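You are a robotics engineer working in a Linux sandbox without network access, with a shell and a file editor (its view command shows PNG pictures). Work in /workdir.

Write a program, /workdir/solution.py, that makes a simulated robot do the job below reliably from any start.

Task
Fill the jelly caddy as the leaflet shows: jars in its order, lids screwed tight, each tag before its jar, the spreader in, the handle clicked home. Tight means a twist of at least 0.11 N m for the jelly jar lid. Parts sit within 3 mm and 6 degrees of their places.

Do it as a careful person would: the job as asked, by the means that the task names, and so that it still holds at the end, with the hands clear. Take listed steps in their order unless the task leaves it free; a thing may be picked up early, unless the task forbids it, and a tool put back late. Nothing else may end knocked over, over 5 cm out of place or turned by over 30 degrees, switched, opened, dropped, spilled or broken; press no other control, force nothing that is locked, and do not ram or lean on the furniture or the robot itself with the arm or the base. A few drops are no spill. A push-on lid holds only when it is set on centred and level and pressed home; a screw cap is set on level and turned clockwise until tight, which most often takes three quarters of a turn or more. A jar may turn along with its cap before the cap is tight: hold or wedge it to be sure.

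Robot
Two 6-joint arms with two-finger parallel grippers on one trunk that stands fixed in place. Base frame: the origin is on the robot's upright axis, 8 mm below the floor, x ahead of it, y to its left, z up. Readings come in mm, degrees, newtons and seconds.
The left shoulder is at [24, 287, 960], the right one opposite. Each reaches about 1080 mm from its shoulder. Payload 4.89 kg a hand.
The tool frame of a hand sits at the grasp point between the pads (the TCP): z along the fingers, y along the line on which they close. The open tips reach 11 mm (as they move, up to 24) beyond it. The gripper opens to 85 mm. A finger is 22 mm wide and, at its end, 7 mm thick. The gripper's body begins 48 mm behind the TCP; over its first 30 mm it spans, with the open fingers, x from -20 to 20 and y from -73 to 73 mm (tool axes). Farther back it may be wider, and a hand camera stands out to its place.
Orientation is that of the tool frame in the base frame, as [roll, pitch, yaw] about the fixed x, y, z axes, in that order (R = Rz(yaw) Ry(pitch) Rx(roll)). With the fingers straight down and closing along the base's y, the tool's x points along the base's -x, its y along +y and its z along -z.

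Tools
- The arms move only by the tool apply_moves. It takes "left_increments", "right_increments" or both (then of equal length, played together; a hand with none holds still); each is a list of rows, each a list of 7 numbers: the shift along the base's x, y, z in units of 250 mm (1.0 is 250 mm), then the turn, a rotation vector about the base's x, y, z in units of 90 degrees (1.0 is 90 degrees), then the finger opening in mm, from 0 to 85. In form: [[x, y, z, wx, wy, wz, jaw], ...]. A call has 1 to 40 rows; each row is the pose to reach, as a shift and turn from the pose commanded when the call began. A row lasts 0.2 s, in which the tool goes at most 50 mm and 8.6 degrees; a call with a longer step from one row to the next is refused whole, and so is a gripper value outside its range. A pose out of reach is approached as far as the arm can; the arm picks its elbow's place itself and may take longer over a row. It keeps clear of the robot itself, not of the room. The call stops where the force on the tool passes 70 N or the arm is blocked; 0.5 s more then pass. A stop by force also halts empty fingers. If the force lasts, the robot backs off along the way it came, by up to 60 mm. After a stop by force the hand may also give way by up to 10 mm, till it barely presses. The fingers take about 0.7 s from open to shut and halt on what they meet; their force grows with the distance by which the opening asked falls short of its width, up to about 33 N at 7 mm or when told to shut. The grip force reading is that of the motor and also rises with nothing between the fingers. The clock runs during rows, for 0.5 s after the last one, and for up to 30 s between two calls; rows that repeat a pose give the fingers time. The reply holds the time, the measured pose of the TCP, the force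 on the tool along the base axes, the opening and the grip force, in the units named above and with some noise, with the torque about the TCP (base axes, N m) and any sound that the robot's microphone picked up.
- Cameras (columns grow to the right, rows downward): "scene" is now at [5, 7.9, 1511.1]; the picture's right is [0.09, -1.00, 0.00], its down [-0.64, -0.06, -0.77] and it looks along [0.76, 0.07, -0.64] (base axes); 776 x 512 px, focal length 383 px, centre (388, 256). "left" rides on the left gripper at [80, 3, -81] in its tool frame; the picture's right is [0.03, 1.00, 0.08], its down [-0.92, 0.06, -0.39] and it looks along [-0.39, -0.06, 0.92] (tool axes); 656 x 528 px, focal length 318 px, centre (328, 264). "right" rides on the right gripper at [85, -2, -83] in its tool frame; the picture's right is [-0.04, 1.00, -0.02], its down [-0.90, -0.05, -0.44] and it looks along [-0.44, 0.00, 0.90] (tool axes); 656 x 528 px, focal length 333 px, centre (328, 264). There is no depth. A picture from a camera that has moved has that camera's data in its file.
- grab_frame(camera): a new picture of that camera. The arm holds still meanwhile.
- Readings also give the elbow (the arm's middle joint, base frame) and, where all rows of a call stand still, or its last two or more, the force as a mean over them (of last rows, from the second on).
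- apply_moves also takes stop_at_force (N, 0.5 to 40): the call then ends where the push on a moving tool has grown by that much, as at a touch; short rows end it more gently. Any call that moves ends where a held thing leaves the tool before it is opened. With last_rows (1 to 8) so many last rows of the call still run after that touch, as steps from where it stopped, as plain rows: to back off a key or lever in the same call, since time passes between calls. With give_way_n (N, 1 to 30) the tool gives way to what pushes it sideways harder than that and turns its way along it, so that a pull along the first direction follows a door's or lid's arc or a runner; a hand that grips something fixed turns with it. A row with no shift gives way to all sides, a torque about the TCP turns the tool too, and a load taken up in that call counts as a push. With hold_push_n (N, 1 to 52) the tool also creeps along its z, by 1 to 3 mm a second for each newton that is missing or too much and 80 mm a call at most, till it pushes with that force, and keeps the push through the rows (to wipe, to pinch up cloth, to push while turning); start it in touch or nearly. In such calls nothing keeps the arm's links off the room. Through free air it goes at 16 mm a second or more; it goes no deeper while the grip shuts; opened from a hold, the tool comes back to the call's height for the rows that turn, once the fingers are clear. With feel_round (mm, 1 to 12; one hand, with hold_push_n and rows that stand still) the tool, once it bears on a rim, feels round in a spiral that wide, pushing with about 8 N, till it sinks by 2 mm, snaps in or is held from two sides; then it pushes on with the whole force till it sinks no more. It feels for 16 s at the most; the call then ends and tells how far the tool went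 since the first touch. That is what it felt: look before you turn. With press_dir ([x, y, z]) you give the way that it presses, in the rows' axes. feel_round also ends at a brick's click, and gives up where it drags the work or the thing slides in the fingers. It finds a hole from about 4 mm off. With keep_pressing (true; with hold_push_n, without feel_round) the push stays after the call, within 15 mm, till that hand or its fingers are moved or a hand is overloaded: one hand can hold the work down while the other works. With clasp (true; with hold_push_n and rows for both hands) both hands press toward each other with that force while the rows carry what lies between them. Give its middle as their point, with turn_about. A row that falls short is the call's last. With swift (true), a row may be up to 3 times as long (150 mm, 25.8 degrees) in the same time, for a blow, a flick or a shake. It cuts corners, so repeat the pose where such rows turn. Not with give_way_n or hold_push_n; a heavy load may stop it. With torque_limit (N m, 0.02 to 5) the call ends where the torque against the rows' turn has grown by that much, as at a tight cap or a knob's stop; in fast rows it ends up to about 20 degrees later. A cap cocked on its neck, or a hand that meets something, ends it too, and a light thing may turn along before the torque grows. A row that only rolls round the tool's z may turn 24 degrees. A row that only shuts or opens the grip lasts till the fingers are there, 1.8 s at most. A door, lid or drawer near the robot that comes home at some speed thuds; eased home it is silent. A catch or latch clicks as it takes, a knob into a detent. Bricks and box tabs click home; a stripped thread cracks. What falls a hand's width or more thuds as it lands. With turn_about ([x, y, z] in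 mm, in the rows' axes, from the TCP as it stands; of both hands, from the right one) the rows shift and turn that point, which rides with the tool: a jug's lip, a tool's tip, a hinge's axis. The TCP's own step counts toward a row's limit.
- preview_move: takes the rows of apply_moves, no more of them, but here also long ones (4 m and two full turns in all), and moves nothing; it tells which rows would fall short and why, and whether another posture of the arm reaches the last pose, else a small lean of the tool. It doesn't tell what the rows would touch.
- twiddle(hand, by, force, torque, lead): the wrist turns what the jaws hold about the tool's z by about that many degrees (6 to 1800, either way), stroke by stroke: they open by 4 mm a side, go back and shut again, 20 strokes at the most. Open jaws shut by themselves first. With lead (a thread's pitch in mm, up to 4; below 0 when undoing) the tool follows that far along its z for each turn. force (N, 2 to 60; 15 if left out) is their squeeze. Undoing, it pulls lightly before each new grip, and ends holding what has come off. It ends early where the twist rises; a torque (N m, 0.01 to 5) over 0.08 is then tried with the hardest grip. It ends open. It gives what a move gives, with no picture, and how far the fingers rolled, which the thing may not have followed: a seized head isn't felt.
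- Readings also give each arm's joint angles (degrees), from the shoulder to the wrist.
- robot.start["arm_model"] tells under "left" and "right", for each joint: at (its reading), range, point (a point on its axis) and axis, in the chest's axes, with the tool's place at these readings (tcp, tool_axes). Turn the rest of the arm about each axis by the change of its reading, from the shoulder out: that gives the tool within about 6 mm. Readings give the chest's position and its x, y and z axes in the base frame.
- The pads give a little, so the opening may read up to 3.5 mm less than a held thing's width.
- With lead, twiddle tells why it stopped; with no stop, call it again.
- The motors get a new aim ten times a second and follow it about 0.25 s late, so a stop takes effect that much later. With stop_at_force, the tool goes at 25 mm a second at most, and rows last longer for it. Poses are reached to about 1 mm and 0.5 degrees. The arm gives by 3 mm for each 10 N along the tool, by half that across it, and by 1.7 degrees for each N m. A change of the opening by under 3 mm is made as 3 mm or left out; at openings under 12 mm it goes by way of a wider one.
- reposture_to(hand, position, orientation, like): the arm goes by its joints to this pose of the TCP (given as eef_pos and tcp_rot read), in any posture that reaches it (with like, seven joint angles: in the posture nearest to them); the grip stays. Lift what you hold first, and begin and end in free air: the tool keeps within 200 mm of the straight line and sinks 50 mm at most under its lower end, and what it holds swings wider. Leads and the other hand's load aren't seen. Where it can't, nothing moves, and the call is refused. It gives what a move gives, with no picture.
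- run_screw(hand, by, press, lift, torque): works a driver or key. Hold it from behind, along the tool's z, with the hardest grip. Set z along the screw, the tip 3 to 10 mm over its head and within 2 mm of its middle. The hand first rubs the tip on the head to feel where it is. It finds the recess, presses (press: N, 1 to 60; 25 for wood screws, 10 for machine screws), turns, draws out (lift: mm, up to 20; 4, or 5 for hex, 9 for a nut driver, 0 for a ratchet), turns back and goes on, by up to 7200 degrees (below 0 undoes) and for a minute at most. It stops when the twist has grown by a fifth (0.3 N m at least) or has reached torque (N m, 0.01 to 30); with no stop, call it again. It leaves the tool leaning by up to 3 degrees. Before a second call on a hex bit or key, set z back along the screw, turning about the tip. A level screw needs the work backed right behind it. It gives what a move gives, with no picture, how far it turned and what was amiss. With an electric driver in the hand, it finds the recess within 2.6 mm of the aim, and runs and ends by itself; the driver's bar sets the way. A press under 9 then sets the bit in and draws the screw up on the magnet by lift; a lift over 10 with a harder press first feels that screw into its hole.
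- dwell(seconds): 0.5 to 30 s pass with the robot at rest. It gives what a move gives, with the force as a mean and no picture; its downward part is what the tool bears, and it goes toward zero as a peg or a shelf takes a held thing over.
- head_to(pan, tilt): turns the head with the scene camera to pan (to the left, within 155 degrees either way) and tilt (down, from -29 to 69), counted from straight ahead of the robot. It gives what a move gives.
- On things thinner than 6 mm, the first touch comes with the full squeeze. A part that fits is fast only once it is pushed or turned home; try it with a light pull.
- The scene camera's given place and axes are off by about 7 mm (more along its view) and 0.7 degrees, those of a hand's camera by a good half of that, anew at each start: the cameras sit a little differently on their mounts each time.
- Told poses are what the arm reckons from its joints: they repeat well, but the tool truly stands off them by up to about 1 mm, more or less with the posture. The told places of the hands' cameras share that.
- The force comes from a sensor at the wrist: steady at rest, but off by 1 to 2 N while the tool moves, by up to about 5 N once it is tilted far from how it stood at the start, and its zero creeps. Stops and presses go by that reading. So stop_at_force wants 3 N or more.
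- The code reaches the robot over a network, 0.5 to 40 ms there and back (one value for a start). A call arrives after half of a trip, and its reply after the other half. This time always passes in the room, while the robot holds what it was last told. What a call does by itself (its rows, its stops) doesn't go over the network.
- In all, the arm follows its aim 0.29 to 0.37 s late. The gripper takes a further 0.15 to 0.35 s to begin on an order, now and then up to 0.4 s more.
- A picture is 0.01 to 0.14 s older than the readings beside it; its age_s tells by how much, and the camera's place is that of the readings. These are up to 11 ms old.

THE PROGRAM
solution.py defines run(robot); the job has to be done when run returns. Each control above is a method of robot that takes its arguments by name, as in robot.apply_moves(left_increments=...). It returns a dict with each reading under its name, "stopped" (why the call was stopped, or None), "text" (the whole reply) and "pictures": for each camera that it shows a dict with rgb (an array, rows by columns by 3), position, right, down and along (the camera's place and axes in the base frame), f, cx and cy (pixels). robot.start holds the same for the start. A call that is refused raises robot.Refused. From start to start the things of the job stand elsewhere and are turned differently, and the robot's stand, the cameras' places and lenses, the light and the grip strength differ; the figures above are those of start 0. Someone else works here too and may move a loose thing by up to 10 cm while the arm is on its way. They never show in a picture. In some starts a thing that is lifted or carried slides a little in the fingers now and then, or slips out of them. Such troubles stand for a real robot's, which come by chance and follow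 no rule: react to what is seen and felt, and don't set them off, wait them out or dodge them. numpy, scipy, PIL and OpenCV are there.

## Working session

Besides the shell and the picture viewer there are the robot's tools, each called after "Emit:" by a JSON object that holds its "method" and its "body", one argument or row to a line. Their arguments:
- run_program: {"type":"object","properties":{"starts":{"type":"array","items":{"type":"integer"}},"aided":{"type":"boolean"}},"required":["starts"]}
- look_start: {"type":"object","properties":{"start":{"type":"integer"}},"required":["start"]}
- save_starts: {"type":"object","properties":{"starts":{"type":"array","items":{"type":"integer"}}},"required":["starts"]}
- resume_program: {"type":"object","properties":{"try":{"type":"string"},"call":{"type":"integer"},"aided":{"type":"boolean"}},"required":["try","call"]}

Start 0 reads:
time: 0.0
left_eef_pos: [539.7, 151.7, 978.6]
left_tcp_rot: [-180.0, 0.0, 180.0]
left_wrist_force: [0.0, 0.0, 0.0]
left_torque: [0.0, 0.0, 0.0]
left_gripper_width: 85.3
left_grip_force: 0.0
left_joint angles: [15.1, 10.1, 0.0, 103.7, 113.7, 90.0, 15.1]
left_elbow: [130.1, 393.7, 1378.1]
right_eef_pos: [659.6, -402.3, 1001.8]
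right_tcp_rot: [-180.0, 0.0, 180.0]
right_wrist_force: [0.0, 0.0, 0.0]
right_torque: [0.0, 0.0, 0.0]
right_gripper_width: 85.3
right_grip_force: 0.0
right_joint angles: [-11.2, 15.4, 0.0, 93.2, 108.7, 90.0, -11.3]
right_elbow: [172.0, -435.1, 1370.0]
chest position: [0.0, -0.1, 960.0]
chest axes: [[1.0, 0.0003, 0.0], [-0.0003, 1.0, 0.0], [0.0, 0.0, 1.0]]
head pan, tilt: [5.0, 40.0]
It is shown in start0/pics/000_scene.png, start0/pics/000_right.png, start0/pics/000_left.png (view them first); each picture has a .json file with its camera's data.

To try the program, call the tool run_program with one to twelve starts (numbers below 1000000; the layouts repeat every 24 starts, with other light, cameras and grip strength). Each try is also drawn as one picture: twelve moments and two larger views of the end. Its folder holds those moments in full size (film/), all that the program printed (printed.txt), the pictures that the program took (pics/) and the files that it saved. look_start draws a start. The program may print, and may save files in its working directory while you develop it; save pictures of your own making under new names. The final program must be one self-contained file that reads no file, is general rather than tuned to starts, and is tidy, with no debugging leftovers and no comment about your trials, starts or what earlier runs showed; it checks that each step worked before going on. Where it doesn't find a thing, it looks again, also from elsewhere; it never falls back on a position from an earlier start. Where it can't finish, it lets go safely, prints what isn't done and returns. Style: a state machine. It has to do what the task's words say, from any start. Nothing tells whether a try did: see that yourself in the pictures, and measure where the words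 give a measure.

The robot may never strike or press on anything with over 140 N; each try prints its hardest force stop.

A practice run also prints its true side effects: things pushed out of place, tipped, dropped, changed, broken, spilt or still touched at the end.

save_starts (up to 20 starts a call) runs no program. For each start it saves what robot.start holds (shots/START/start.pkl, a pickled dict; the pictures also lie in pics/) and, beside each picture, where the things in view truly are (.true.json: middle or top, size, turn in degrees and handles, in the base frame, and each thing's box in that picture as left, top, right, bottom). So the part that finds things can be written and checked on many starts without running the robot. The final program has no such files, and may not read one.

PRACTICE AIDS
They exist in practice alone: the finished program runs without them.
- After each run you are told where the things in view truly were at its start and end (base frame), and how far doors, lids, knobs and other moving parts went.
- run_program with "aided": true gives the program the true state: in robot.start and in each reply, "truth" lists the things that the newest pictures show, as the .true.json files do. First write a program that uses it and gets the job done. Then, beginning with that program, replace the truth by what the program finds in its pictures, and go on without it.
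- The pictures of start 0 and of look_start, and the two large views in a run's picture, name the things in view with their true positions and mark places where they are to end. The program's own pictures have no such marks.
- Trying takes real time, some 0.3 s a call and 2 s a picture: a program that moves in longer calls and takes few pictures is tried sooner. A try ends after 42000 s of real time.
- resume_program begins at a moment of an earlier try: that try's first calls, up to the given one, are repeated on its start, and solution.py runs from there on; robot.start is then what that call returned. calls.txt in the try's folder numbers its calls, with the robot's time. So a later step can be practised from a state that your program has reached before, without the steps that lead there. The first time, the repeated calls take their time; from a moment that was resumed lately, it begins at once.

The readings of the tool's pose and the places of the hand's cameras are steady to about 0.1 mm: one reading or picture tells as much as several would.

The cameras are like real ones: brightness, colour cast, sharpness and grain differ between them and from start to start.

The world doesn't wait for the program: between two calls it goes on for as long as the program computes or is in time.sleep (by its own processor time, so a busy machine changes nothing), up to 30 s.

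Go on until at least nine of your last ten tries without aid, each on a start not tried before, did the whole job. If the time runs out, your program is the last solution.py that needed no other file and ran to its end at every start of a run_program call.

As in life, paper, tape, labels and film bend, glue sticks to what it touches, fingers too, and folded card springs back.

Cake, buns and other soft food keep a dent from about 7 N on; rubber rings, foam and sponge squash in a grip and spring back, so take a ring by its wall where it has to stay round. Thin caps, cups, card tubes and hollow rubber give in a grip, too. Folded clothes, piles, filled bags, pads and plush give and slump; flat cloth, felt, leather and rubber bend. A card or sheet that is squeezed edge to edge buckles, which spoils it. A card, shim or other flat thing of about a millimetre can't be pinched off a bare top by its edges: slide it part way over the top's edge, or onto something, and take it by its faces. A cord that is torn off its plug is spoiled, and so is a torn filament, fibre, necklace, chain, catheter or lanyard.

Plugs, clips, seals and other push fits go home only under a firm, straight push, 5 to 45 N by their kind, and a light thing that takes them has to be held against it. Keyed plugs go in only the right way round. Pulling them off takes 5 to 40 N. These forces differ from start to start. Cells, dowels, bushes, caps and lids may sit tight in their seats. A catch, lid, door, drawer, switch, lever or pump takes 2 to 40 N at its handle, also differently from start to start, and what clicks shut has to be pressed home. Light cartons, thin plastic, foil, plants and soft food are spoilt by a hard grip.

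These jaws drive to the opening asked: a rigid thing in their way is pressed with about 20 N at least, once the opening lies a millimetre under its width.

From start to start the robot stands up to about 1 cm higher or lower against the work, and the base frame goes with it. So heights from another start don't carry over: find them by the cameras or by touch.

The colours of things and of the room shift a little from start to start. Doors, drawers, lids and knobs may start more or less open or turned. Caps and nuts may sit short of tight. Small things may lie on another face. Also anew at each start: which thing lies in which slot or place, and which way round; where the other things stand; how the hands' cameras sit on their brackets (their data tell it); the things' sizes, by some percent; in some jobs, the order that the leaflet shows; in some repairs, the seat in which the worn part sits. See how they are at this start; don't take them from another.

```bash
cd /workdir; ls -laR . | head -50; for f in start0/pics/*.json; do echo $f; cat $f; echo; done; nproc; free -g; python3 -c "import cv2, scipy, numpy; print(cv2.__version__, scipy.__version__, numpy.__version__)"; python3 --version; pip list 2>/dev/null
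```

```text
.:
total 16
drwxr-xr-x  4 agent agent 4096 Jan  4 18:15 .
drwxr-xr-x 22 root  root  4096 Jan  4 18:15 ..
drwxr-xr-x  2 agent agent 4096 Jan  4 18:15 pics
drwxr-xr-x  3 agent agent 4096 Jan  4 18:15 start0

./pics:
total 8
drwxr-xr-x 2 agent agent 4096 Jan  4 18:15 .
drwxr-xr-x 4 agent agent 4096 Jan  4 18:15 ..

./start0:
total 12
drwxr-xr-x 3 agent agent 4096 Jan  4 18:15 .
drwxr-xr-x 4 agent agent 4096 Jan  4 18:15 ..
drwxr-xr-x 2 agent agent 4096 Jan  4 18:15 pics

./start0/pics:
total 1544
drwxr-xr-x 2 agent agent   4096 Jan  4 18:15 .
drwxr-xr-x 3 agent agent   4096 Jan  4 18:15 ..
-rw-r--r-- 1 agent agent    197 Jan  1  1970 000_left.json
-rw-r--r-- 1 agent agent 525210 Jan  1  1970 000_left.png
-rw-r--r-- 1 agent agent    198 Jan  1  1970 000_right.json
-rw-r--r-- 1 agent agent 442885 Jan  1  1970 000_right.png
-rw-r--r-- 1 agent agent    192 Jan  1  1970 000_scene.json
-rw-r--r-- 1 agent agent 585357 Jan  1  1970 000_scene.png
start0/pics/000_left.json
{"position": [459.4, 153.9, 1059.0], "right": [-0.0263, 0.9965, -0.0796], "down": [0.921, 0.0552, 0.3856], "along": [0.3887, -0.0631, -0.9192], "f": 318.3, "cx": 328.0, "cy": 264.0, "age_s": 0.039}
start0/pics/000_right.json
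{"position": [573.5, -404.1, 1083.9], "right": [0.0437, 0.9989, 0.0187], "down": [0.8969, -0.0474, 0.4398], "along": [0.4402, -0.0025, -0.8979], "f": 333.2, "cx": 328.0, "cy": 264.0, "age_s": 0.018}
start0/pics/000_scene.json
{"position": [5.0, 7.9, 1511.1], "right": [0.0869, -0.9962, 0.0], "down": [-0.6402, -0.0559, -0.7661], "along": [0.7632, 0.0666, -0.6427], "f": 383.1, "cx": 388.0, "cy": 256.0, "age_s": 0.039}
2
               total        used        free      shared  buff/cache   available
Mem:               3           0           3           0           0           3
Swap:              0           0           0
4.12.0 1.16.1 2.3.5
Python 3.13.15
```

View /workdir/start0/pics/000_scene.png

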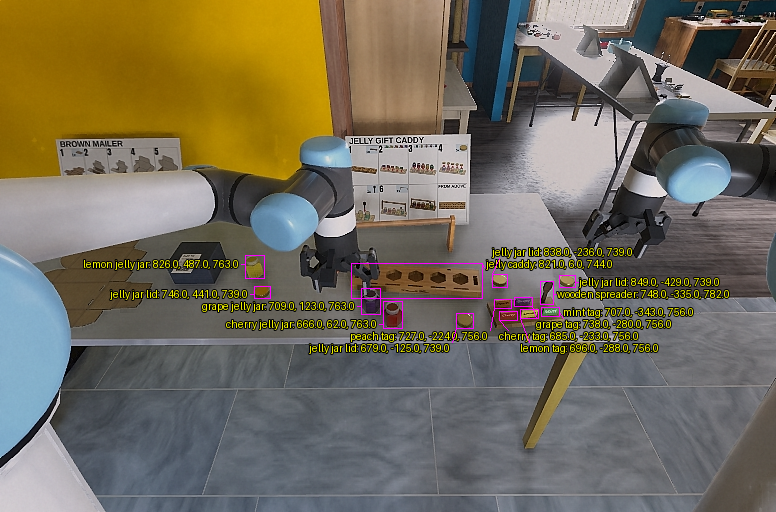

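View /workdir/start0/pics/000_right.png

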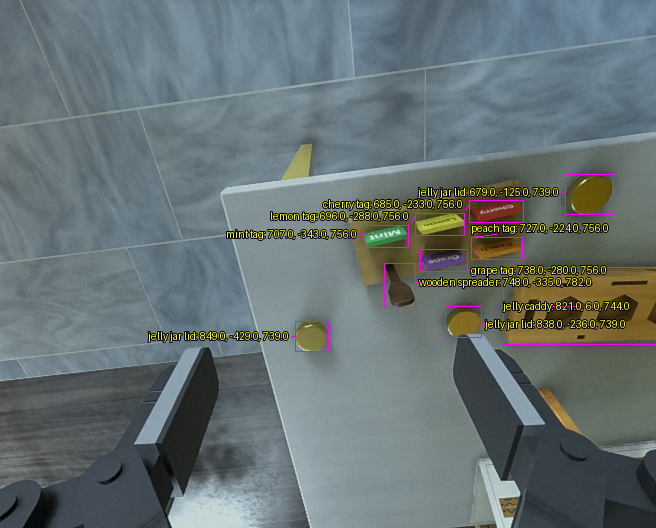

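View /workdir/start0/pics/000_left.png

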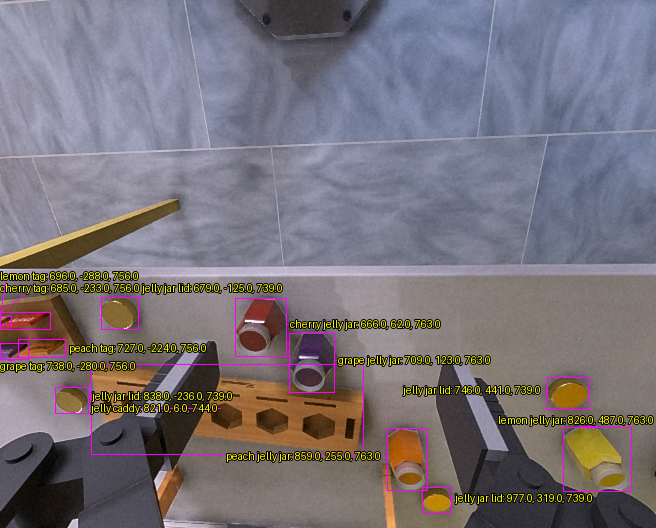

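Emit:
{"method": "save_starts", "body": {
  "starts": [0,1,2,3,4,5,6,7,8,9,10,11]
}}

```text
shots/0: start.pkl, pics/000_scene.true.json, pics/000_right.true.json, pics/000_left.true.json
shots/1: start.pkl, pics/000_scene.true.json, pics/000_right.true.json, pics/000_left.true.json
shots/2: start.pkl, pics/000_scene.true.json, pics/000_right.true.json, pics/000_left.true.json
shots/3: start.pkl, pics/000_scene.true.json, pics/000_right.true.json, pics/000_left.true.json
shots/4: start.pkl, pics/000_scene.true.json, pics/000_right.true.json, pics/000_left.true.json
shots/5: start.pkl, pics/000_scene.true.json, pics/000_right.true.json, pics/000_left.true.json
shots/6: start.pkl, pics/000_scene.true.json, pics/000_right.true.json, pics/000_left.true.json
shots/7: start.pkl, pics/000_scene.true.json, pics/000_right.true.json, pics/000_left.true.json
shots/8: start.pkl, pics/000_scene.true.json, pics/000_right.true.json, pics/000_left.true.json
shots/9: start.pkl, pics/000_scene.true.json, pics/000_right.true.json, pics/000_left.true.json
shots/10: start.pkl, pics/000_scene.true.json, pics/000_right.true.json, pics/000_left.true.json
shots/11: start.pkl, pics/000_scene.true.json, pics/000_right.true.json, pics/000_left.true.json
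```

```bash
cd /workdir; ls shots/0/pics; for f in shots/0/pics/*.true.json; do echo $f; cat $f; echo; done; python3 -c "
import pickle
s=pickle.load(open('shots/0/start.pkl','rb'))
for k,v in s.items():
    if k=='pictures':
        for c,p in v.items(): print(c,{a:(b if a!='rgb' else (b.shape,b.dtype)) for a,b in p.items()})
    else: print(k,':',v)
"
```

```text
000_left.json
000_left.png
000_left.true.json
000_right.json
000_right.png
000_right.true.json
000_scene.json
000_scene.png
000_scene.true.json
shots/0/pics/000_left.true.json
{"time_s": 0.0, "things": [{"name": "jelly caddy", "centre": [821.0, 6.0, 744.0], "size": [366.0, 94.0, 21.0], "yaw": -91.0, "tilt": 0, "foot_top_z": [733.0, 754.0], "box": [91, 364, 363, 454]}, {"name": "grape jelly jar", "centre": [709.0, 123.0, 763.0], "size": [43.0, 50.0, 60.0], "yaw": 5.0, "tilt": 0, "foot_top_z": [733.0, 793.0], "box": [289, 333, 334, 392]}, {"name": "grape tag", "centre": [738.0, -280.0, 756.0], "size": [41.0, 5.0, 34.0], "yaw": -79.0, "tilt": 0, "foot_top_z": [739.0, 773.0], "box": [0, 343, 28, 359]}, {"name": "cherry jelly jar", "centre": [666.0, 62.0, 763.0], "size": [43.0, 50.0, 60.0], "yaw": -179.0, "tilt": 0, "foot_top_z": [733.0, 793.0], "box": [235, 298, 286, 356]}, {"name": "cherry tag", "centre": [685.0, -233.0, 756.0], "size": [41.0, 5.0, 34.0], "yaw": -79.0, "tilt": 0, "foot_top_z": [739.0, 773.0], "box": [0, 312, 50, 329]}, {"name": "peach jelly jar", "centre": [859.0, 255.0, 763.0], "size": [43.0, 50.0, 60.0], "yaw": -69.0, "tilt": 0, "foot_top_z": [733.0, 793.0], "box": [387, 428, 427, 490]}, {"name": "peach tag", "centre": [727.0, -224.0, 756.0], "size": [41.0, 5.0, 34.0], "yaw": -79.0, "tilt": 0, "foot_top_z": [739.0, 773.0], "box": [18, 339, 65, 357]}, {"name": "lemon jelly jar", "centre": [826.0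, 487.0, 763.0], "size": [43.0, 50.0, 60.0], "yaw": -63.0, "tilt": 0, "foot_top_z": [733.0, 793.0], "box": [563, 427, 631, 491]}, {"name": "lemon tag", "centre": [696.0, -288.0, 756.0], "size": [41.0, 5.0, 34.0], "yaw": 101.0, "tilt": 0, "foot_top_z": [739.0, 773.0], "box": [0, 316, 11, 325]}, {"name": "mint tag", "centre": [707.0, -343.0, 756.0], "size": [41.0, 5.0, 34.0], "yaw": -79.0, "tilt": 0, "foot_top_z": [739.0, 773.0]}, {"name": "wooden spreader", "centre": [748.0, -335.0, 782.0], "size": [23.0, 6.0, 86.0], "yaw": 101.0, "tilt": 0, "foot_top_z": [739.0, 825.0]}, {"name": "jelly jar lid", "centre": [838.0, -236.0, 739.0], "size": [41.0, 41.0, 11.0], "yaw": 167.0, "tilt": 0, "foot_top_z": [733.0, 745.0], "box": [55, 387, 88, 413]}, {"name": "jelly jar lid", "centre": [679.0, -125.0, 739.0], "size": [41.0, 41.0, 11.0], "yaw": -109.0, "tilt": 0, "foot_top_z": [733.0, 745.0], "box": [101, 297, 138, 329]}, {"name": "jelly jar lid", "centre": [849.0, -429.0, 739.0], "size": [41.0, 41.0, 11.0], "yaw": -15.0, "tilt": 0, "foot_top_z": [733.0, 745.0]}, {"name": "jelly jar lid", "centre": [746.0, 441.0, 739.0], "size": [41.0, 41.0, 11.0], "yaw": 54.0, "tilt": 0, "foot_top_z": [733.0, 745.0], "box": [547, 377, 588, 409]}, {"name": "jelly jar lid", "centre": [977.0, 319.0, 739.0], "size": [41.0, 41.0, 11.0], "yaw": 37.0, "tilt": 0, "foot_top_z": [733.0, 745.0], "box": [422, 487, 451, 512]}]}
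shots/0/pics/000_right.true.json
{"time_s": 0.0, "things": [{"name": "jelly caddy", "centre": [821.0, 6.0, 744.0], "size": [366.0, 94.0, 21.0], "yaw": -91.0, "tilt": 0, "foot_top_z": [733.0, 754.0], "box": [503, 267, 656, 344]}, {"name": "grape jelly jar", "centre": [709.0, 123.0, 763.0], "size": [43.0, 50.0, 60.0], "yaw": 5.0, "tilt": 0, "foot_top_z": [733.0, 793.0]}, {"name": "grape tag", "centre": [738.0, -280.0, 756.0], "size": [41.0, 5.0, 34.0], "yaw": -79.0, "tilt": 0, "foot_top_z": [739.0, 773.0], "box": [420, 249, 467, 271]}, {"name": "cherry jelly jar", "centre": [666.0, 62.0, 763.0], "size": [43.0, 50.0, 60.0], "yaw": -179.0, "tilt": 0, "foot_top_z": [733.0, 793.0]}, {"name": "cherry tag", "centre": [685.0, -233.0, 756.0], "size": [41.0, 5.0, 34.0], "yaw": -79.0, "tilt": 0, "foot_top_z": [739.0, 773.0], "box": [469, 200, 523, 222]}, {"name": "peach jelly jar", "centre": [859.0, 255.0, 763.0], "size": [43.0, 50.0, 60.0], "yaw": -69.0, "tilt": 0, "foot_top_z": [733.0, 793.0]}, {"name": "peach tag", "centre": [727.0, -224.0, 756.0], "size": [41.0, 5.0, 34.0], "yaw": -79.0, "tilt": 0, "foot_top_z": [739.0, 773.0], "box": [471, 237, 522, 259]}, {"name": "lemon jelly jar", "centre": [826.0, 487.0, 763.0], "size": [43.0, 50.0, 60.0], "yaw": -63.0, "tilt": 0, "foot_top_z": [733.0, 793.0]}, {"name": "lemon tag", "centre": [696.0, -288.0, 756.0], "size": [41.0, 5.0, 34.0], "yaw": 101.0, "tilt": 0, "foot_top_z": [739.0, 773.0], "box": [415, 213, 464, 235]}, {"name": "mint tag", "centre": [707.0, -343.0, 756.0], "size": [41.0, 5.0, 34.0], "yaw": -79.0, "tilt": 0, "foot_top_z": [739.0, 773.0], "box": [363, 225, 408, 247]}, {"name": "wooden spreader", "centre": [748.0, -335.0, 782.0], "size": [23.0, 6.0, 86.0], "yaw": 101.0, "tilt": 0, "foot_top_z": [739.0, 825.0], "box": [384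, 263, 415, 307]}, {"name": "jelly jar lid", "centre": [838.0, -236.0, 739.0], "size": [41.0, 41.0, 11.0], "yaw": 167.0, "tilt": 0, "foot_top_z": [733.0, 745.0], "box": [445, 306, 481, 337]}, {"name": "jelly jar lid", "centre": [679.0, -125.0, 739.0], "size": [41.0, 41.0, 11.0], "yaw": -109.0, "tilt": 0, "foot_top_z": [733.0, 745.0], "box": [565, 174, 613, 214]}, {"name": "jelly jar lid", "centre": [849.0, -429.0, 739.0], "size": [41.0, 41.0, 11.0], "yaw": -15.0, "tilt": 0, "foot_top_z": [733.0, 745.0], "box": [295, 321, 328, 351]}, {"name": "jelly jar lid", "centre": [746.0, 441.0, 739.0], "size": [41.0, 41.0, 11.0], "yaw": 54.0, "tilt": 0, "foot_top_z": [733.0, 745.0]}, {"name": "jelly jar lid", "centre": [977.0, 319.0, 739.0], "size": [41.0, 41.0, 11.0], "yaw": 37.0, "tilt": 0, "foot_top_z": [733.0, 745.0]}]}
shots/0/pics/000_scene.true.json
{"time_s": 0.0, "things": [{"name": "jelly caddy", "centre": [821.0, 6.0, 744.0], "size": [366.0, 94.0, 21.0], "yaw": -91.0, "tilt": 0, "foot_top_z": [733.0, 754.0], "box": [351, 263, 482, 298]}, {"name": "grape jelly jar", "centre": [709.0, 123.0, 763.0], "size": [43.0, 50.0, 60.0], "yaw": 5.0, "tilt": 0, "foot_top_z": [733.0, 793.0], "box": [361, 288, 380, 314]}, {"name": "grape tag", "centre": [738.0, -280.0, 756.0], "size": [41.0, 5.0, 34.0], "yaw": -79.0, "tilt": 0, "foot_top_z": [739.0, 773.0], "box": [514, 297, 532, 306]}, {"name": "cherry jelly jar", "centre": [666.0, 62.0, 763.0], "size": [43.0, 50.0, 60.0], "yaw": -179.0, "tilt": 0, "foot_top_z": [733.0, 793.0], "box": [383, 301, 402, 328]}, {"name": "cherry tag", "centre": [685.0, -233.0, 756.0], "size": [41.0, 5.0, 34.0], "yaw": -79.0, "tilt": 0, "foot_top_z": [739.0, 773.0], "box": [499, 311, 517, 320]}, {"name": "peach jelly jar", "centre": [859.0, 255.0, 763.0], "size":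 [43.0, 50.0, 60.0], "yaw": -69.0, "tilt": 0, "foot_top_z": [733.0, 793.0]}, {"name": "peach tag", "centre": [727.0, -224.0, 756.0], "size": [41.0, 5.0, 34.0], "yaw": -79.0, "tilt": 0, "foot_top_z": [739.0, 773.0], "box": [494, 299, 511, 308]}, {"name": "lemon jelly jar", "centre": [826.0, 487.0, 763.0], "size": [43.0, 50.0, 60.0], "yaw": -63.0, "tilt": 0, "foot_top_z": [733.0, 793.0], "box": [245, 255, 264, 278]}, {"name": "lemon tag", "centre": [696.0, -288.0, 756.0], "size": [41.0, 5.0, 34.0], "yaw": 101.0, "tilt": 0, "foot_top_z": [739.0, 773.0], "box": [520, 309, 538, 318]}, {"name": "mint tag", "centre": [707.0, -343.0, 756.0], "size": [41.0, 5.0, 34.0], "yaw": -79.0, "tilt": 0, "foot_top_z": [739.0, 773.0], "box": [541, 307, 559, 316]}, {"name": "wooden spreader", "centre": [748.0, -335.0, 782.0], "size": [23.0, 6.0, 86.0], "yaw": 101.0, "tilt": 0, "foot_top_z": [739.0, 825.0], "box": [540, 281, 553, 304]}, {"name": "jelly jar lid", "centre": [838.0, -236.0, 739.0], "size": [41.0, 41.0, 11.0], "yaw": 167.0, "tilt": 0, "foot_top_z": [733.0, 745.0], "box": [492, 274, 507, 287]}, {"name": "jelly jar lid", "centre": [679.0, -125.0, 739.0], "size": [41.0, 41.0, 11.0], "yaw": -109.0, "tilt": 0, "foot_top_z": [733.0, 745.0], "box": [456, 313, 473, 328]}, {"name": "jelly jar lid", "centre": [849.0, -429.0, 739.0], "size": [41.0, 41.0, 11.0], "yaw": -15.0, "tilt": 0, "foot_top_z": [733.0, 745.0], "box": [559, 275, 575, 287]}, {"name": "jelly jar lid", "centre": [746.0, 441.0, 739.0], "size": [41.0, 41.0, 11.0], "yaw": 54.0, "tilt": 0, "foot_top_z": [733.0, 745.0], "box": [254, 286, 270, 298]}, {"name": "jelly jar lid", "centre": [977.0, 319.0, 739.0], "size": [41.0, 41.0, 11.0], "yaw": 37.0, "tilt": 0, "foot_top_z": [733.0, 745.0]}]}
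stopped : None
text : time: 0.0
left_eef_pos: [539.7, 151.7, 978.6]
left_tcp_rot: [-180.0, 0.0, 180.0]
left_wrist_force: [0.0, 0.0, 0.0]
left_torque: [0.0, 0.0, 0.0]
left_gripper_width: 85.3
left_grip_force: 0.0
left_joint angles: [15.1, 10.1, 0.0, 103.7, 113.7, 90.0, 15.1]
left_elbow: [130.1, 393.7, 1378.1]
right_eef_pos: [659.6, -402.3, 1001.8]
right_tcp_rot: [-180.0, 0.0, 180.0]
right_wrist_force: [0.0, 0.0, 0.0]
right_torque: [0.0, 0.0, 0.0]
right_gripper_width: 85.3
right_grip_force: 0.0
right_joint angles: [-11.2, 15.4, 0.0, 93.2, 108.7, 90.0, -11.3]
right_elbow: [172.0, -435.1, 1370.0]
chest position: [0.0, -0.1, 960.0]
chest axes: [[1.0, 0.0003, 0.0], [-0.0003, 1.0, 0.0], [0.0, 0.0, 1.0]]
head pan, tilt: [5.0, 40.0]
time : 0.0
left_eef_pos : [539.7, 151.7, 978.6]
left_tcp_rot : [-180.0, 0.0, 180.0]
left_wrist_force : [0.0, 0.0, 0.0]
left_torque : [0.0, 0.0, 0.0]
left_gripper_width : 85.3
left_grip_force : 0.0
left_joint angles : [15.1, 10.1, 0.0, 103.7, 113.7, 90.0, 15.1]
left_elbow : [130.1, 393.7, 1378.1]
right_eef_pos : [659.6, -402.3, 1001.8]
right_tcp_rot : [-180.0, 0.0, 180.0]
right_wrist_force : [0.0, 0.0, 0.0]
right_torque : [0.0, 0.0, 0.0]
right_gripper_width : 85.3
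right_grip_force : 0.0
right_joint angles : [-11.2, 15.4, 0.0, 93.2, 108.7, 90.0, -11.3]
right_elbow : [172.0, -435.1, 1370.0]
chest position : [0.0, -0.1, 960.0]
chest axes : [[1.0, 0.0003, 0.0], [-0.0003, 1.0, 0.0], [0.0, 0.0, 1.0]]
head pan, tilt : [5.0, 40.0]
scene {'position': array([   5. ,    7.9, 1511.1]), 'right': array([ 0.0869, -0.9962,  0.    ]), 'down': array([-0.6402, -0.0559, -0.7661]), 'along': array([ 0.7632,  0.0666, -0.6427]), 'f': 383.1, 'cx': 388.0, 'cy': 256.0, 'age_s': 0.039, 'rgb': ((512, 776, 3), dtype('uint8'))}
right {'position': array([ 573.5, -404.1, 1083.9]), 'right': array([0.0437, 0.9989, 0.0187]), 'down': array([ 0.8969, -0.0474,  0.4398]), 'along': array([ 0.4402, -0.0025, -0.8979]), 'f': 333.2, 'cx': 328.0, 'cy': 264.0, 'age_s': 0.018, 'rgb': ((528, 656, 3), dtype('uint8'))}
left {'position': array([ 459.4,  153.9, 1059. ]), 'right': array([-0.0263,  0.9965, -0.0796]), 'down': array([0.921 , 0.0552, 0.3856]), 'along': array([ 0.3887, -0.0631, -0.9192]), 'f': 318.3, 'cx': 328.0, 'cy': 264.0, 'age_s': 0.039, 'rgb': ((528, 656, 3), dtype('uint8'))}
arm_model : {'left': {'at': [15.14, 10.06, 0.0, 103.67, 113.74, 90.01, 15.14], 'range': [[-170.0, 170.0], [-95.0, 112.0], [0.0, 0.0], [2.0, 164.0], [-66.0, 273.0], [-170.0, 170.0], [-175.0, 175.0]], 'point': [[60.0, 420.0, 0.0], [24.0, 286.8, 0.0], [24.0, 286.8, 0.0], [129.8, 393.9, 418.5], [476.2, 300.2, 260.8], [443.1, 177.6, 260.8], [539.6, 151.5, 160.8]], 'axis': [[0.0, 0.0, -1.0], [0.2611, 0.9653, 0.0], [0.0, 0.0, 0.0], [0.2611, 0.9653, 0.0], [-0.2611, -0.9653, 0.0], [0.9653, -0.2611, 0.0003], [-0.0003, 0.0, 1.0]], 'slides': [False, False, False, False, False, False, False], 'tcp': [539.7, 151.5, 18.7], 'tool_axes': [[-1.0, -0.0001, -0.0003], [-0.0001, 1.0, 0.0], [0.0003, 0.0, -1.0]]}, 'right':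 {'at': [-11.25, 15.44, 0.0, 93.25, 108.69, 89.99, -11.27], 'range': [[-170.0, 170.0], [-95.0, 112.0], [0.0, 0.0], [2.0, 164.0], [-66.0, 273.0], [-170.0, 170.0], [-175.0, 175.0]], 'point': [[60.0, -420.0, 0.0], [86.9, -284.7, 0.0], [86.9, -284.7, 0.0], [172.3, -435.2, 409.7], [536.5, -507.6, 284.1], [561.3, -383.1, 284.1], [659.4, -402.6, 184.1]], 'axis': [[0.0, 0.0, 1.0], [0.195, 0.9808, 0.0], [0.0, 0.0, 0.0], [0.195, 0.9808, 0.0], [-0.195, -0.9808, 0.0], [-0.9808, 0.195, -0.0002], [0.0002, 0.0002, -1.0]], 'slides': [False, False, False, False, False, False, False], 'tcp': [659.4, -402.5, 42.1], 'tool_axes': [[-1.0, -0.0003, -0.0002], [-0.0003, 1.0, 0.0002], [0.0002, 0.0002, -1.0]]}}
```

```bash
cd /workdir; mkdir -p dev v; cat > dev/truth.py <<'E'
import json,glob,sys
def truth(s):
    out={}
    for c in ('scene','left','right'):
        for t in json.load(open(f'/workdir/shots/{s}/pics/000_{c}.true.json'))['things']:
            out[(t['name'],tuple(t['centre']))]=t
    return list(out.values())
if __name__=='__main__':
    for s in map(int,sys.argv[1:]):
        print('==',s)
        for t in truth(s):
            print('  ',t['name'],t['centre'],t['size'],t['yaw'],t['tilt'],t['foot_top_z'],{k:v for k,v in t.items() if k not in('name','centre','size','yaw','tilt','foot_top_z','box')} or '')
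E
python3 dev/truth.py 1 2 3 4 5
python3 -c "
from PIL import Image
for k in range(2):
    W=Image.new('RGB',(776*2,512*3))
    for i in range(6):
        W.paste(Image.open(f'shots/{k*6+i}/pics/000_scene.png'),((i%2)*776,(i//2)*512))
    W.save(f'v/sc{k}.png')
im=Image.open('shots/0/pics/000_scene.png').crop((330,120,490,310)).resize((960,1140),Image.BICUBIC).save('v/a.png')
"
```

```text
== 1
   jelly caddy [668.0, 60.0, 729.0] [385.0, 99.0, 22.0] -81.0 0 [718.0, 740.0] 
   grape jelly jar [820.0, 28.0, 750.0] [45.0, 52.0, 63.0] 73.0 0 [718.0, 781.0] 
   grape tag [832.0, -243.0, 742.0] [43.0, 5.0, 36.0] -98.0 0 [724.0, 760.0] 
   cherry jelly jar [772.0, 380.0, 750.0] [45.0, 52.0, 63.0] 36.0 0 [718.0, 781.0] 
   cherry tag [780.0, -296.0, 742.0] [43.0, 5.0, 36.0] 82.0 0 [724.0, 760.0] 
   peach jelly jar [960.0, 460.0, 750.0] [45.0, 52.0, 63.0] 75.0 0 [718.0, 781.0] 
   peach tag [788.0, -237.0, 742.0] [43.0, 5.0, 36.0] 82.0 0 [724.0, 760.0] 
   lemon jelly jar [832.0, 261.0, 750.0] [45.0, 52.0, 63.0] -7.0 0 [718.0, 781.0] 
   lemon tag [824.0, -302.0, 742.0] [43.0, 5.0, 36.0] 82.0 0 [724.0, 760.0] 
   mint jelly jar [942.0, 299.0, 750.0] [45.0, 52.0, 63.0] -119.0 0 [718.0, 781.0] 
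   mint tag [772.0, -354.0, 742.0] [43.0, 5.0, 36.0] -98.0 0 [724.0, 760.0] 
   wooden spreader [816.0, -360.0, 769.0] [24.0, 6.0, 91.0] 82.0 0 [724.0, 815.0] 
   jelly jar lid [693.0, -287.0, 724.0] [43.0, 43.0, 12.0] -173.0 0 [718.0, 730.0] 
   jelly jar lid [981.0, -125.0, 724.0] [43.0, 43.0, 12.0] -125.0 0 [718.0, 730.0] 
   jelly jar lid [915.0, -378.0, 724.0] [43.0, 43.0, 12.0] -34.0 0 [718.0, 730.0] 
   jelly jar lid [773.0, 508.0, 724.0] [43.0, 43.0, 12.0] -40.0 0 [718.0, 730.0] 
== 2
   jelly caddy [805.0, 126.0, 731.0] [384.0, 98.0, 22.0] -81.0 0 [720.0, 742.0] 
   grape jelly jar [563.0, 358.0, 752.0] [45.0, 52.0, 63.0] -164.0 0 [720.0, 783.0] 
   grape tag [704.0, -267.0, 744.0] [43.0, 5.0, 35.0] 141.0 0 [726.0, 762.0] 
   cherry jelly jar [677.0, 123.0, 752.0] [45.0, 52.0, 63.0] 98.0 0 [720.0, 783.0] 
   cherry tag [778.0, -270.0, 744.0] [43.0, 5.0, 35.0] 141.0 0 [726.0, 762.0] 
   peach jelly jar [587.0, 550.0, 752.0] [45.0, 52.0, 63.0] 161.0 0 [720.0, 783.0] 
   peach tag [796.0, -342.0, 744.0] [43.0, 5.0, 35.0] 141.0 0 [726.0, 762.0] 
   lemon jelly jar [906.0, 394.0, 752.0] [45.0, 52.0, 63.0] 122.0 0 [720.0, 783.0] 
   lemon tag [750.0, -304.0, 744.0] [43.0, 5.0, 35.0] 141.0 0 [726.0, 762.0] 
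   mint jelly jar [678.0, 426.0, 752.0] [45.0, 52.0, 63.0] -31.0 0 [720.0, 783.0] 
   mint tag [732.0, -233.0, 744.0] [43.0, 5.0, 35.0] 141.0 0 [726.0, 762.0] 
   wooden spreader [824.0, -308.0, 772.0] [24.0, 6.0, 90.0] 141.0 0 [726.0, 817.0] 
   jelly jar lid [1006.0, -219.0, 726.0] [43.0, 43.0, 12.0] 117.0 0 [721.0, 732.0] 
   jelly jar lid [729.0, -109.0, 726.0] [43.0, 43.0, 12.0] 113.0 0 [721.0, 732.0] 
   jelly jar lid [677.0, -143.0, 726.0] [43.0, 43.0, 12.0] 126.0 0 [721.0, 732.0] 
   jelly jar lid [595.0, 255.0, 726.0] [43.0, 43.0, 12.0] 74.0 0 [721.0, 732.0] 
== 3
   jelly caddy [743.0, -144.0, 730.0] [365.0, 94.0, 21.0] -94.0 0 [720.0, 741.0] 
   grape jelly jar [1030.0, 146.0, 750.0] [43.0, 50.0, 60.0] -158.0 0 [720.0, 780.0] 
   grape tag [724.0, -479.0, 742.0] [41.0, 5.0, 34.0] -87.0 0 [726.0, 759.0] 
   cherry jelly jar [712.0, 107.0, 750.0] [43.0, 50.0, 60.0] 78.0 0 [720.0, 780.0] 
   cherry tag [721.0, -423.0, 742.0] [41.0, 5.0, 34.0] -87.0 0 [726.0, 759.0] 
   peach jelly jar [848.0, 112.0, 750.0] [43.0, 50.0, 60.0] 40.0 0 [720.0, 780.0] 
   peach tag [685.0, -537.0, 742.0] [41.0, 5.0, 34.0] 93.0 0 [726.0, 759.0] 
   lemon jelly jar [713.0, 208.0, 750.0] [43.0, 50.0, 60.0] -155.0 0 [720.0, 780.0] 
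   lemon tag [682.0, -481.0, 742.0] [41.0, 5.0, 34.0] 93.0 0 [726.0, 759.0] 
   mint jelly jar [919.0, 279.0, 750.0] [43.0, 50.0, 60.0] -47.0 0 [720.0, 780.0] 
   mint tag [679.0, -425.0, 742.0] [41.0, 5.0, 34.0] 93.0 0 [726.0, 759.0] 
   wooden spreader [727.0, -535.0, 769.0] [22.0, 6.0, 86.0] 93.0 0 [726.0, 812.0] 
   jelly jar lid [944.0, -394.0, 726.0] [41.0, 41.0, 11.0] 94.0 0 [720.0, 731.0] 
   jelly jar lid [878.0, -450.0, 726.0] [41.0, 41.0, 11.0] 148.0 0 [720.0, 731.0] 
   jelly jar lid [1008.0, -146.0, 726.0] [41.0, 41.0, 11.0] -70.0 0 [720.0, 731.0] 
   jelly jar lid [976.0, 36.0, 726.0] [41.0, 41.0, 11.0] 79.0 0 [720.0, 731.0] 
== 4
   jelly caddy [777.0, -9.0, 741.0] [386.0, 99.0, 22.0] 82.0 0 [730.0, 751.0] 
   grape jelly jar [688.0, 356.0, 761.0] [46.0, 53.0, 63.0] -167.0 0 [730.0, 793.0] 
   grape tag [770.0, -431.0, 753.0] [44.0, 5.0, 36.0] 110.0 0 [736.0, 771.0] 
   cherry jelly jar [780.0, 261.0, 761.0] [46.0, 53.0, 63.0] -77.0 0 [730.0, 793.0] 
   cherry tag [749.0, -375.0, 753.0] [44.0, 5.0, 36.0] -70.0 0 [736.0, 771.0] 
   peach jelly jar [832.0, 352.0, 761.0] [46.0, 53.0, 63.0] 74.0 0 [730.0, 793.0] 
   peach tag [728.0, -319.0, 753.0] [44.0, 5.0, 36.0] 110.0 0 [736.0, 771.0] 
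   lemon jelly jar [666.0, 168.0, 761.0] [46.0, 53.0, 63.0] 37.0 0 [730.0, 793.0] 
   lemon tag [791.0, -359.0, 753.0] [44.0, 5.0, 36.0] -70.0 0 [736.0, 771.0] 
   mint jelly jar [658.0, -48.0, 761.0] [46.0, 53.0, 63.0] 49.0 0 [730.0, 793.0] 
   mint tag [770.0, -304.0, 753.0] [44.0, 5.0, 36.0] 110.0 0 [736.0, 771.0] 
   wooden spreader [812.0, -415.0, 781.0] [24.0, 6.0, 91.0] 110.0 0 [736.0, 827.0] 
   jelly jar lid [662.0, -240.0, 736.0] [43.0, 43.0, 12.0] 30.0 0 [730.0, 742.0] 
   jelly jar lid [878.0, -367.0, 736.0] [43.0, 43.0, 12.0] -110.0 0 [730.0, 742.0] 
   jelly jar lid [980.0, -251.0, 736.0] [43.0, 43.0, 12.0] 126.0 0 [730.0, 742.0] 
   jelly jar lid [955.0, 267.0, 736.0] [43.0, 43.0, 12.0] -56.0 0 [730.0, 742.0] 
== 5
   jelly caddy [815.0, -27.0, 741.0] [383.0, 98.0, 22.0] -92.0 0 [730.0, 752.0] 
   grape jelly jar [731.0, 291.0, 761.0] [45.0, 52.0, 63.0] -47.0 0 [730.0, 793.0] 
   grape tag [734.0, -313.0, 753.0] [43.0, 5.0, 35.0] -77.0 0 [736.0, 771.0] 
   cherry jelly jar [691.0, 14.0, 761.0] [45.0, 52.0, 63.0] 99.0 0 [730.0, 793.0] 
   cherry tag [747.0, -371.0, 753.0] [43.0, 5.0, 35.0] -77.0 0 [736.0, 771.0] 
   peach jelly jar [872.0, 291.0, 761.0] [45.0, 52.0, 63.0] -2.0 0 [730.0, 793.0] 
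   peach tag [790.0, -361.0, 753.0] [43.0, 5.0, 35.0] -77.0 0 [736.0, 771.0] 
   lemon jelly jar [686.0, 132.0, 761.0] [45.0, 52.0, 63.0] -7.0 0 [730.0, 793.0] 
   lemon tag [760.0, -428.0, 753.0] [43.0, 5.0, 35.0] -77.0 0 [736.0, 771.0] 
   mint jelly jar [656.0, 250.0, 761.0] [45.0, 52.0, 63.0] 3.0 0 [730.0, 793.0] 
   mint tag [777.0, -303.0, 753.0] [43.0, 5.0, 35.0] 103.0 0 [736.0, 771.0] 
   wooden spreader [804.0, -418.0, 781.0] [24.0, 6.0, 90.0] 103.0 0 [736.0, 826.0] 
   jelly jar lid [704.0, -104.0, 736.0] [43.0, 43.0, 12.0] -18.0 0 [730.0, 742.0] 
   jelly jar lid [1017.0, -131.0, 736.0] [43.0, 43.0, 12.0] 60.0 0 [730.0, 742.0] 
   jelly jar lid [944.0, -301.0, 736.0] [43.0, 43.0, 12.0] 21.0 0 [730.0, 742.0] 
   jelly jar lid [793.0, 421.0, 736.0] [43.0, 43.0, 12.0] 73.0 0 [730.0, 742.0] 
```

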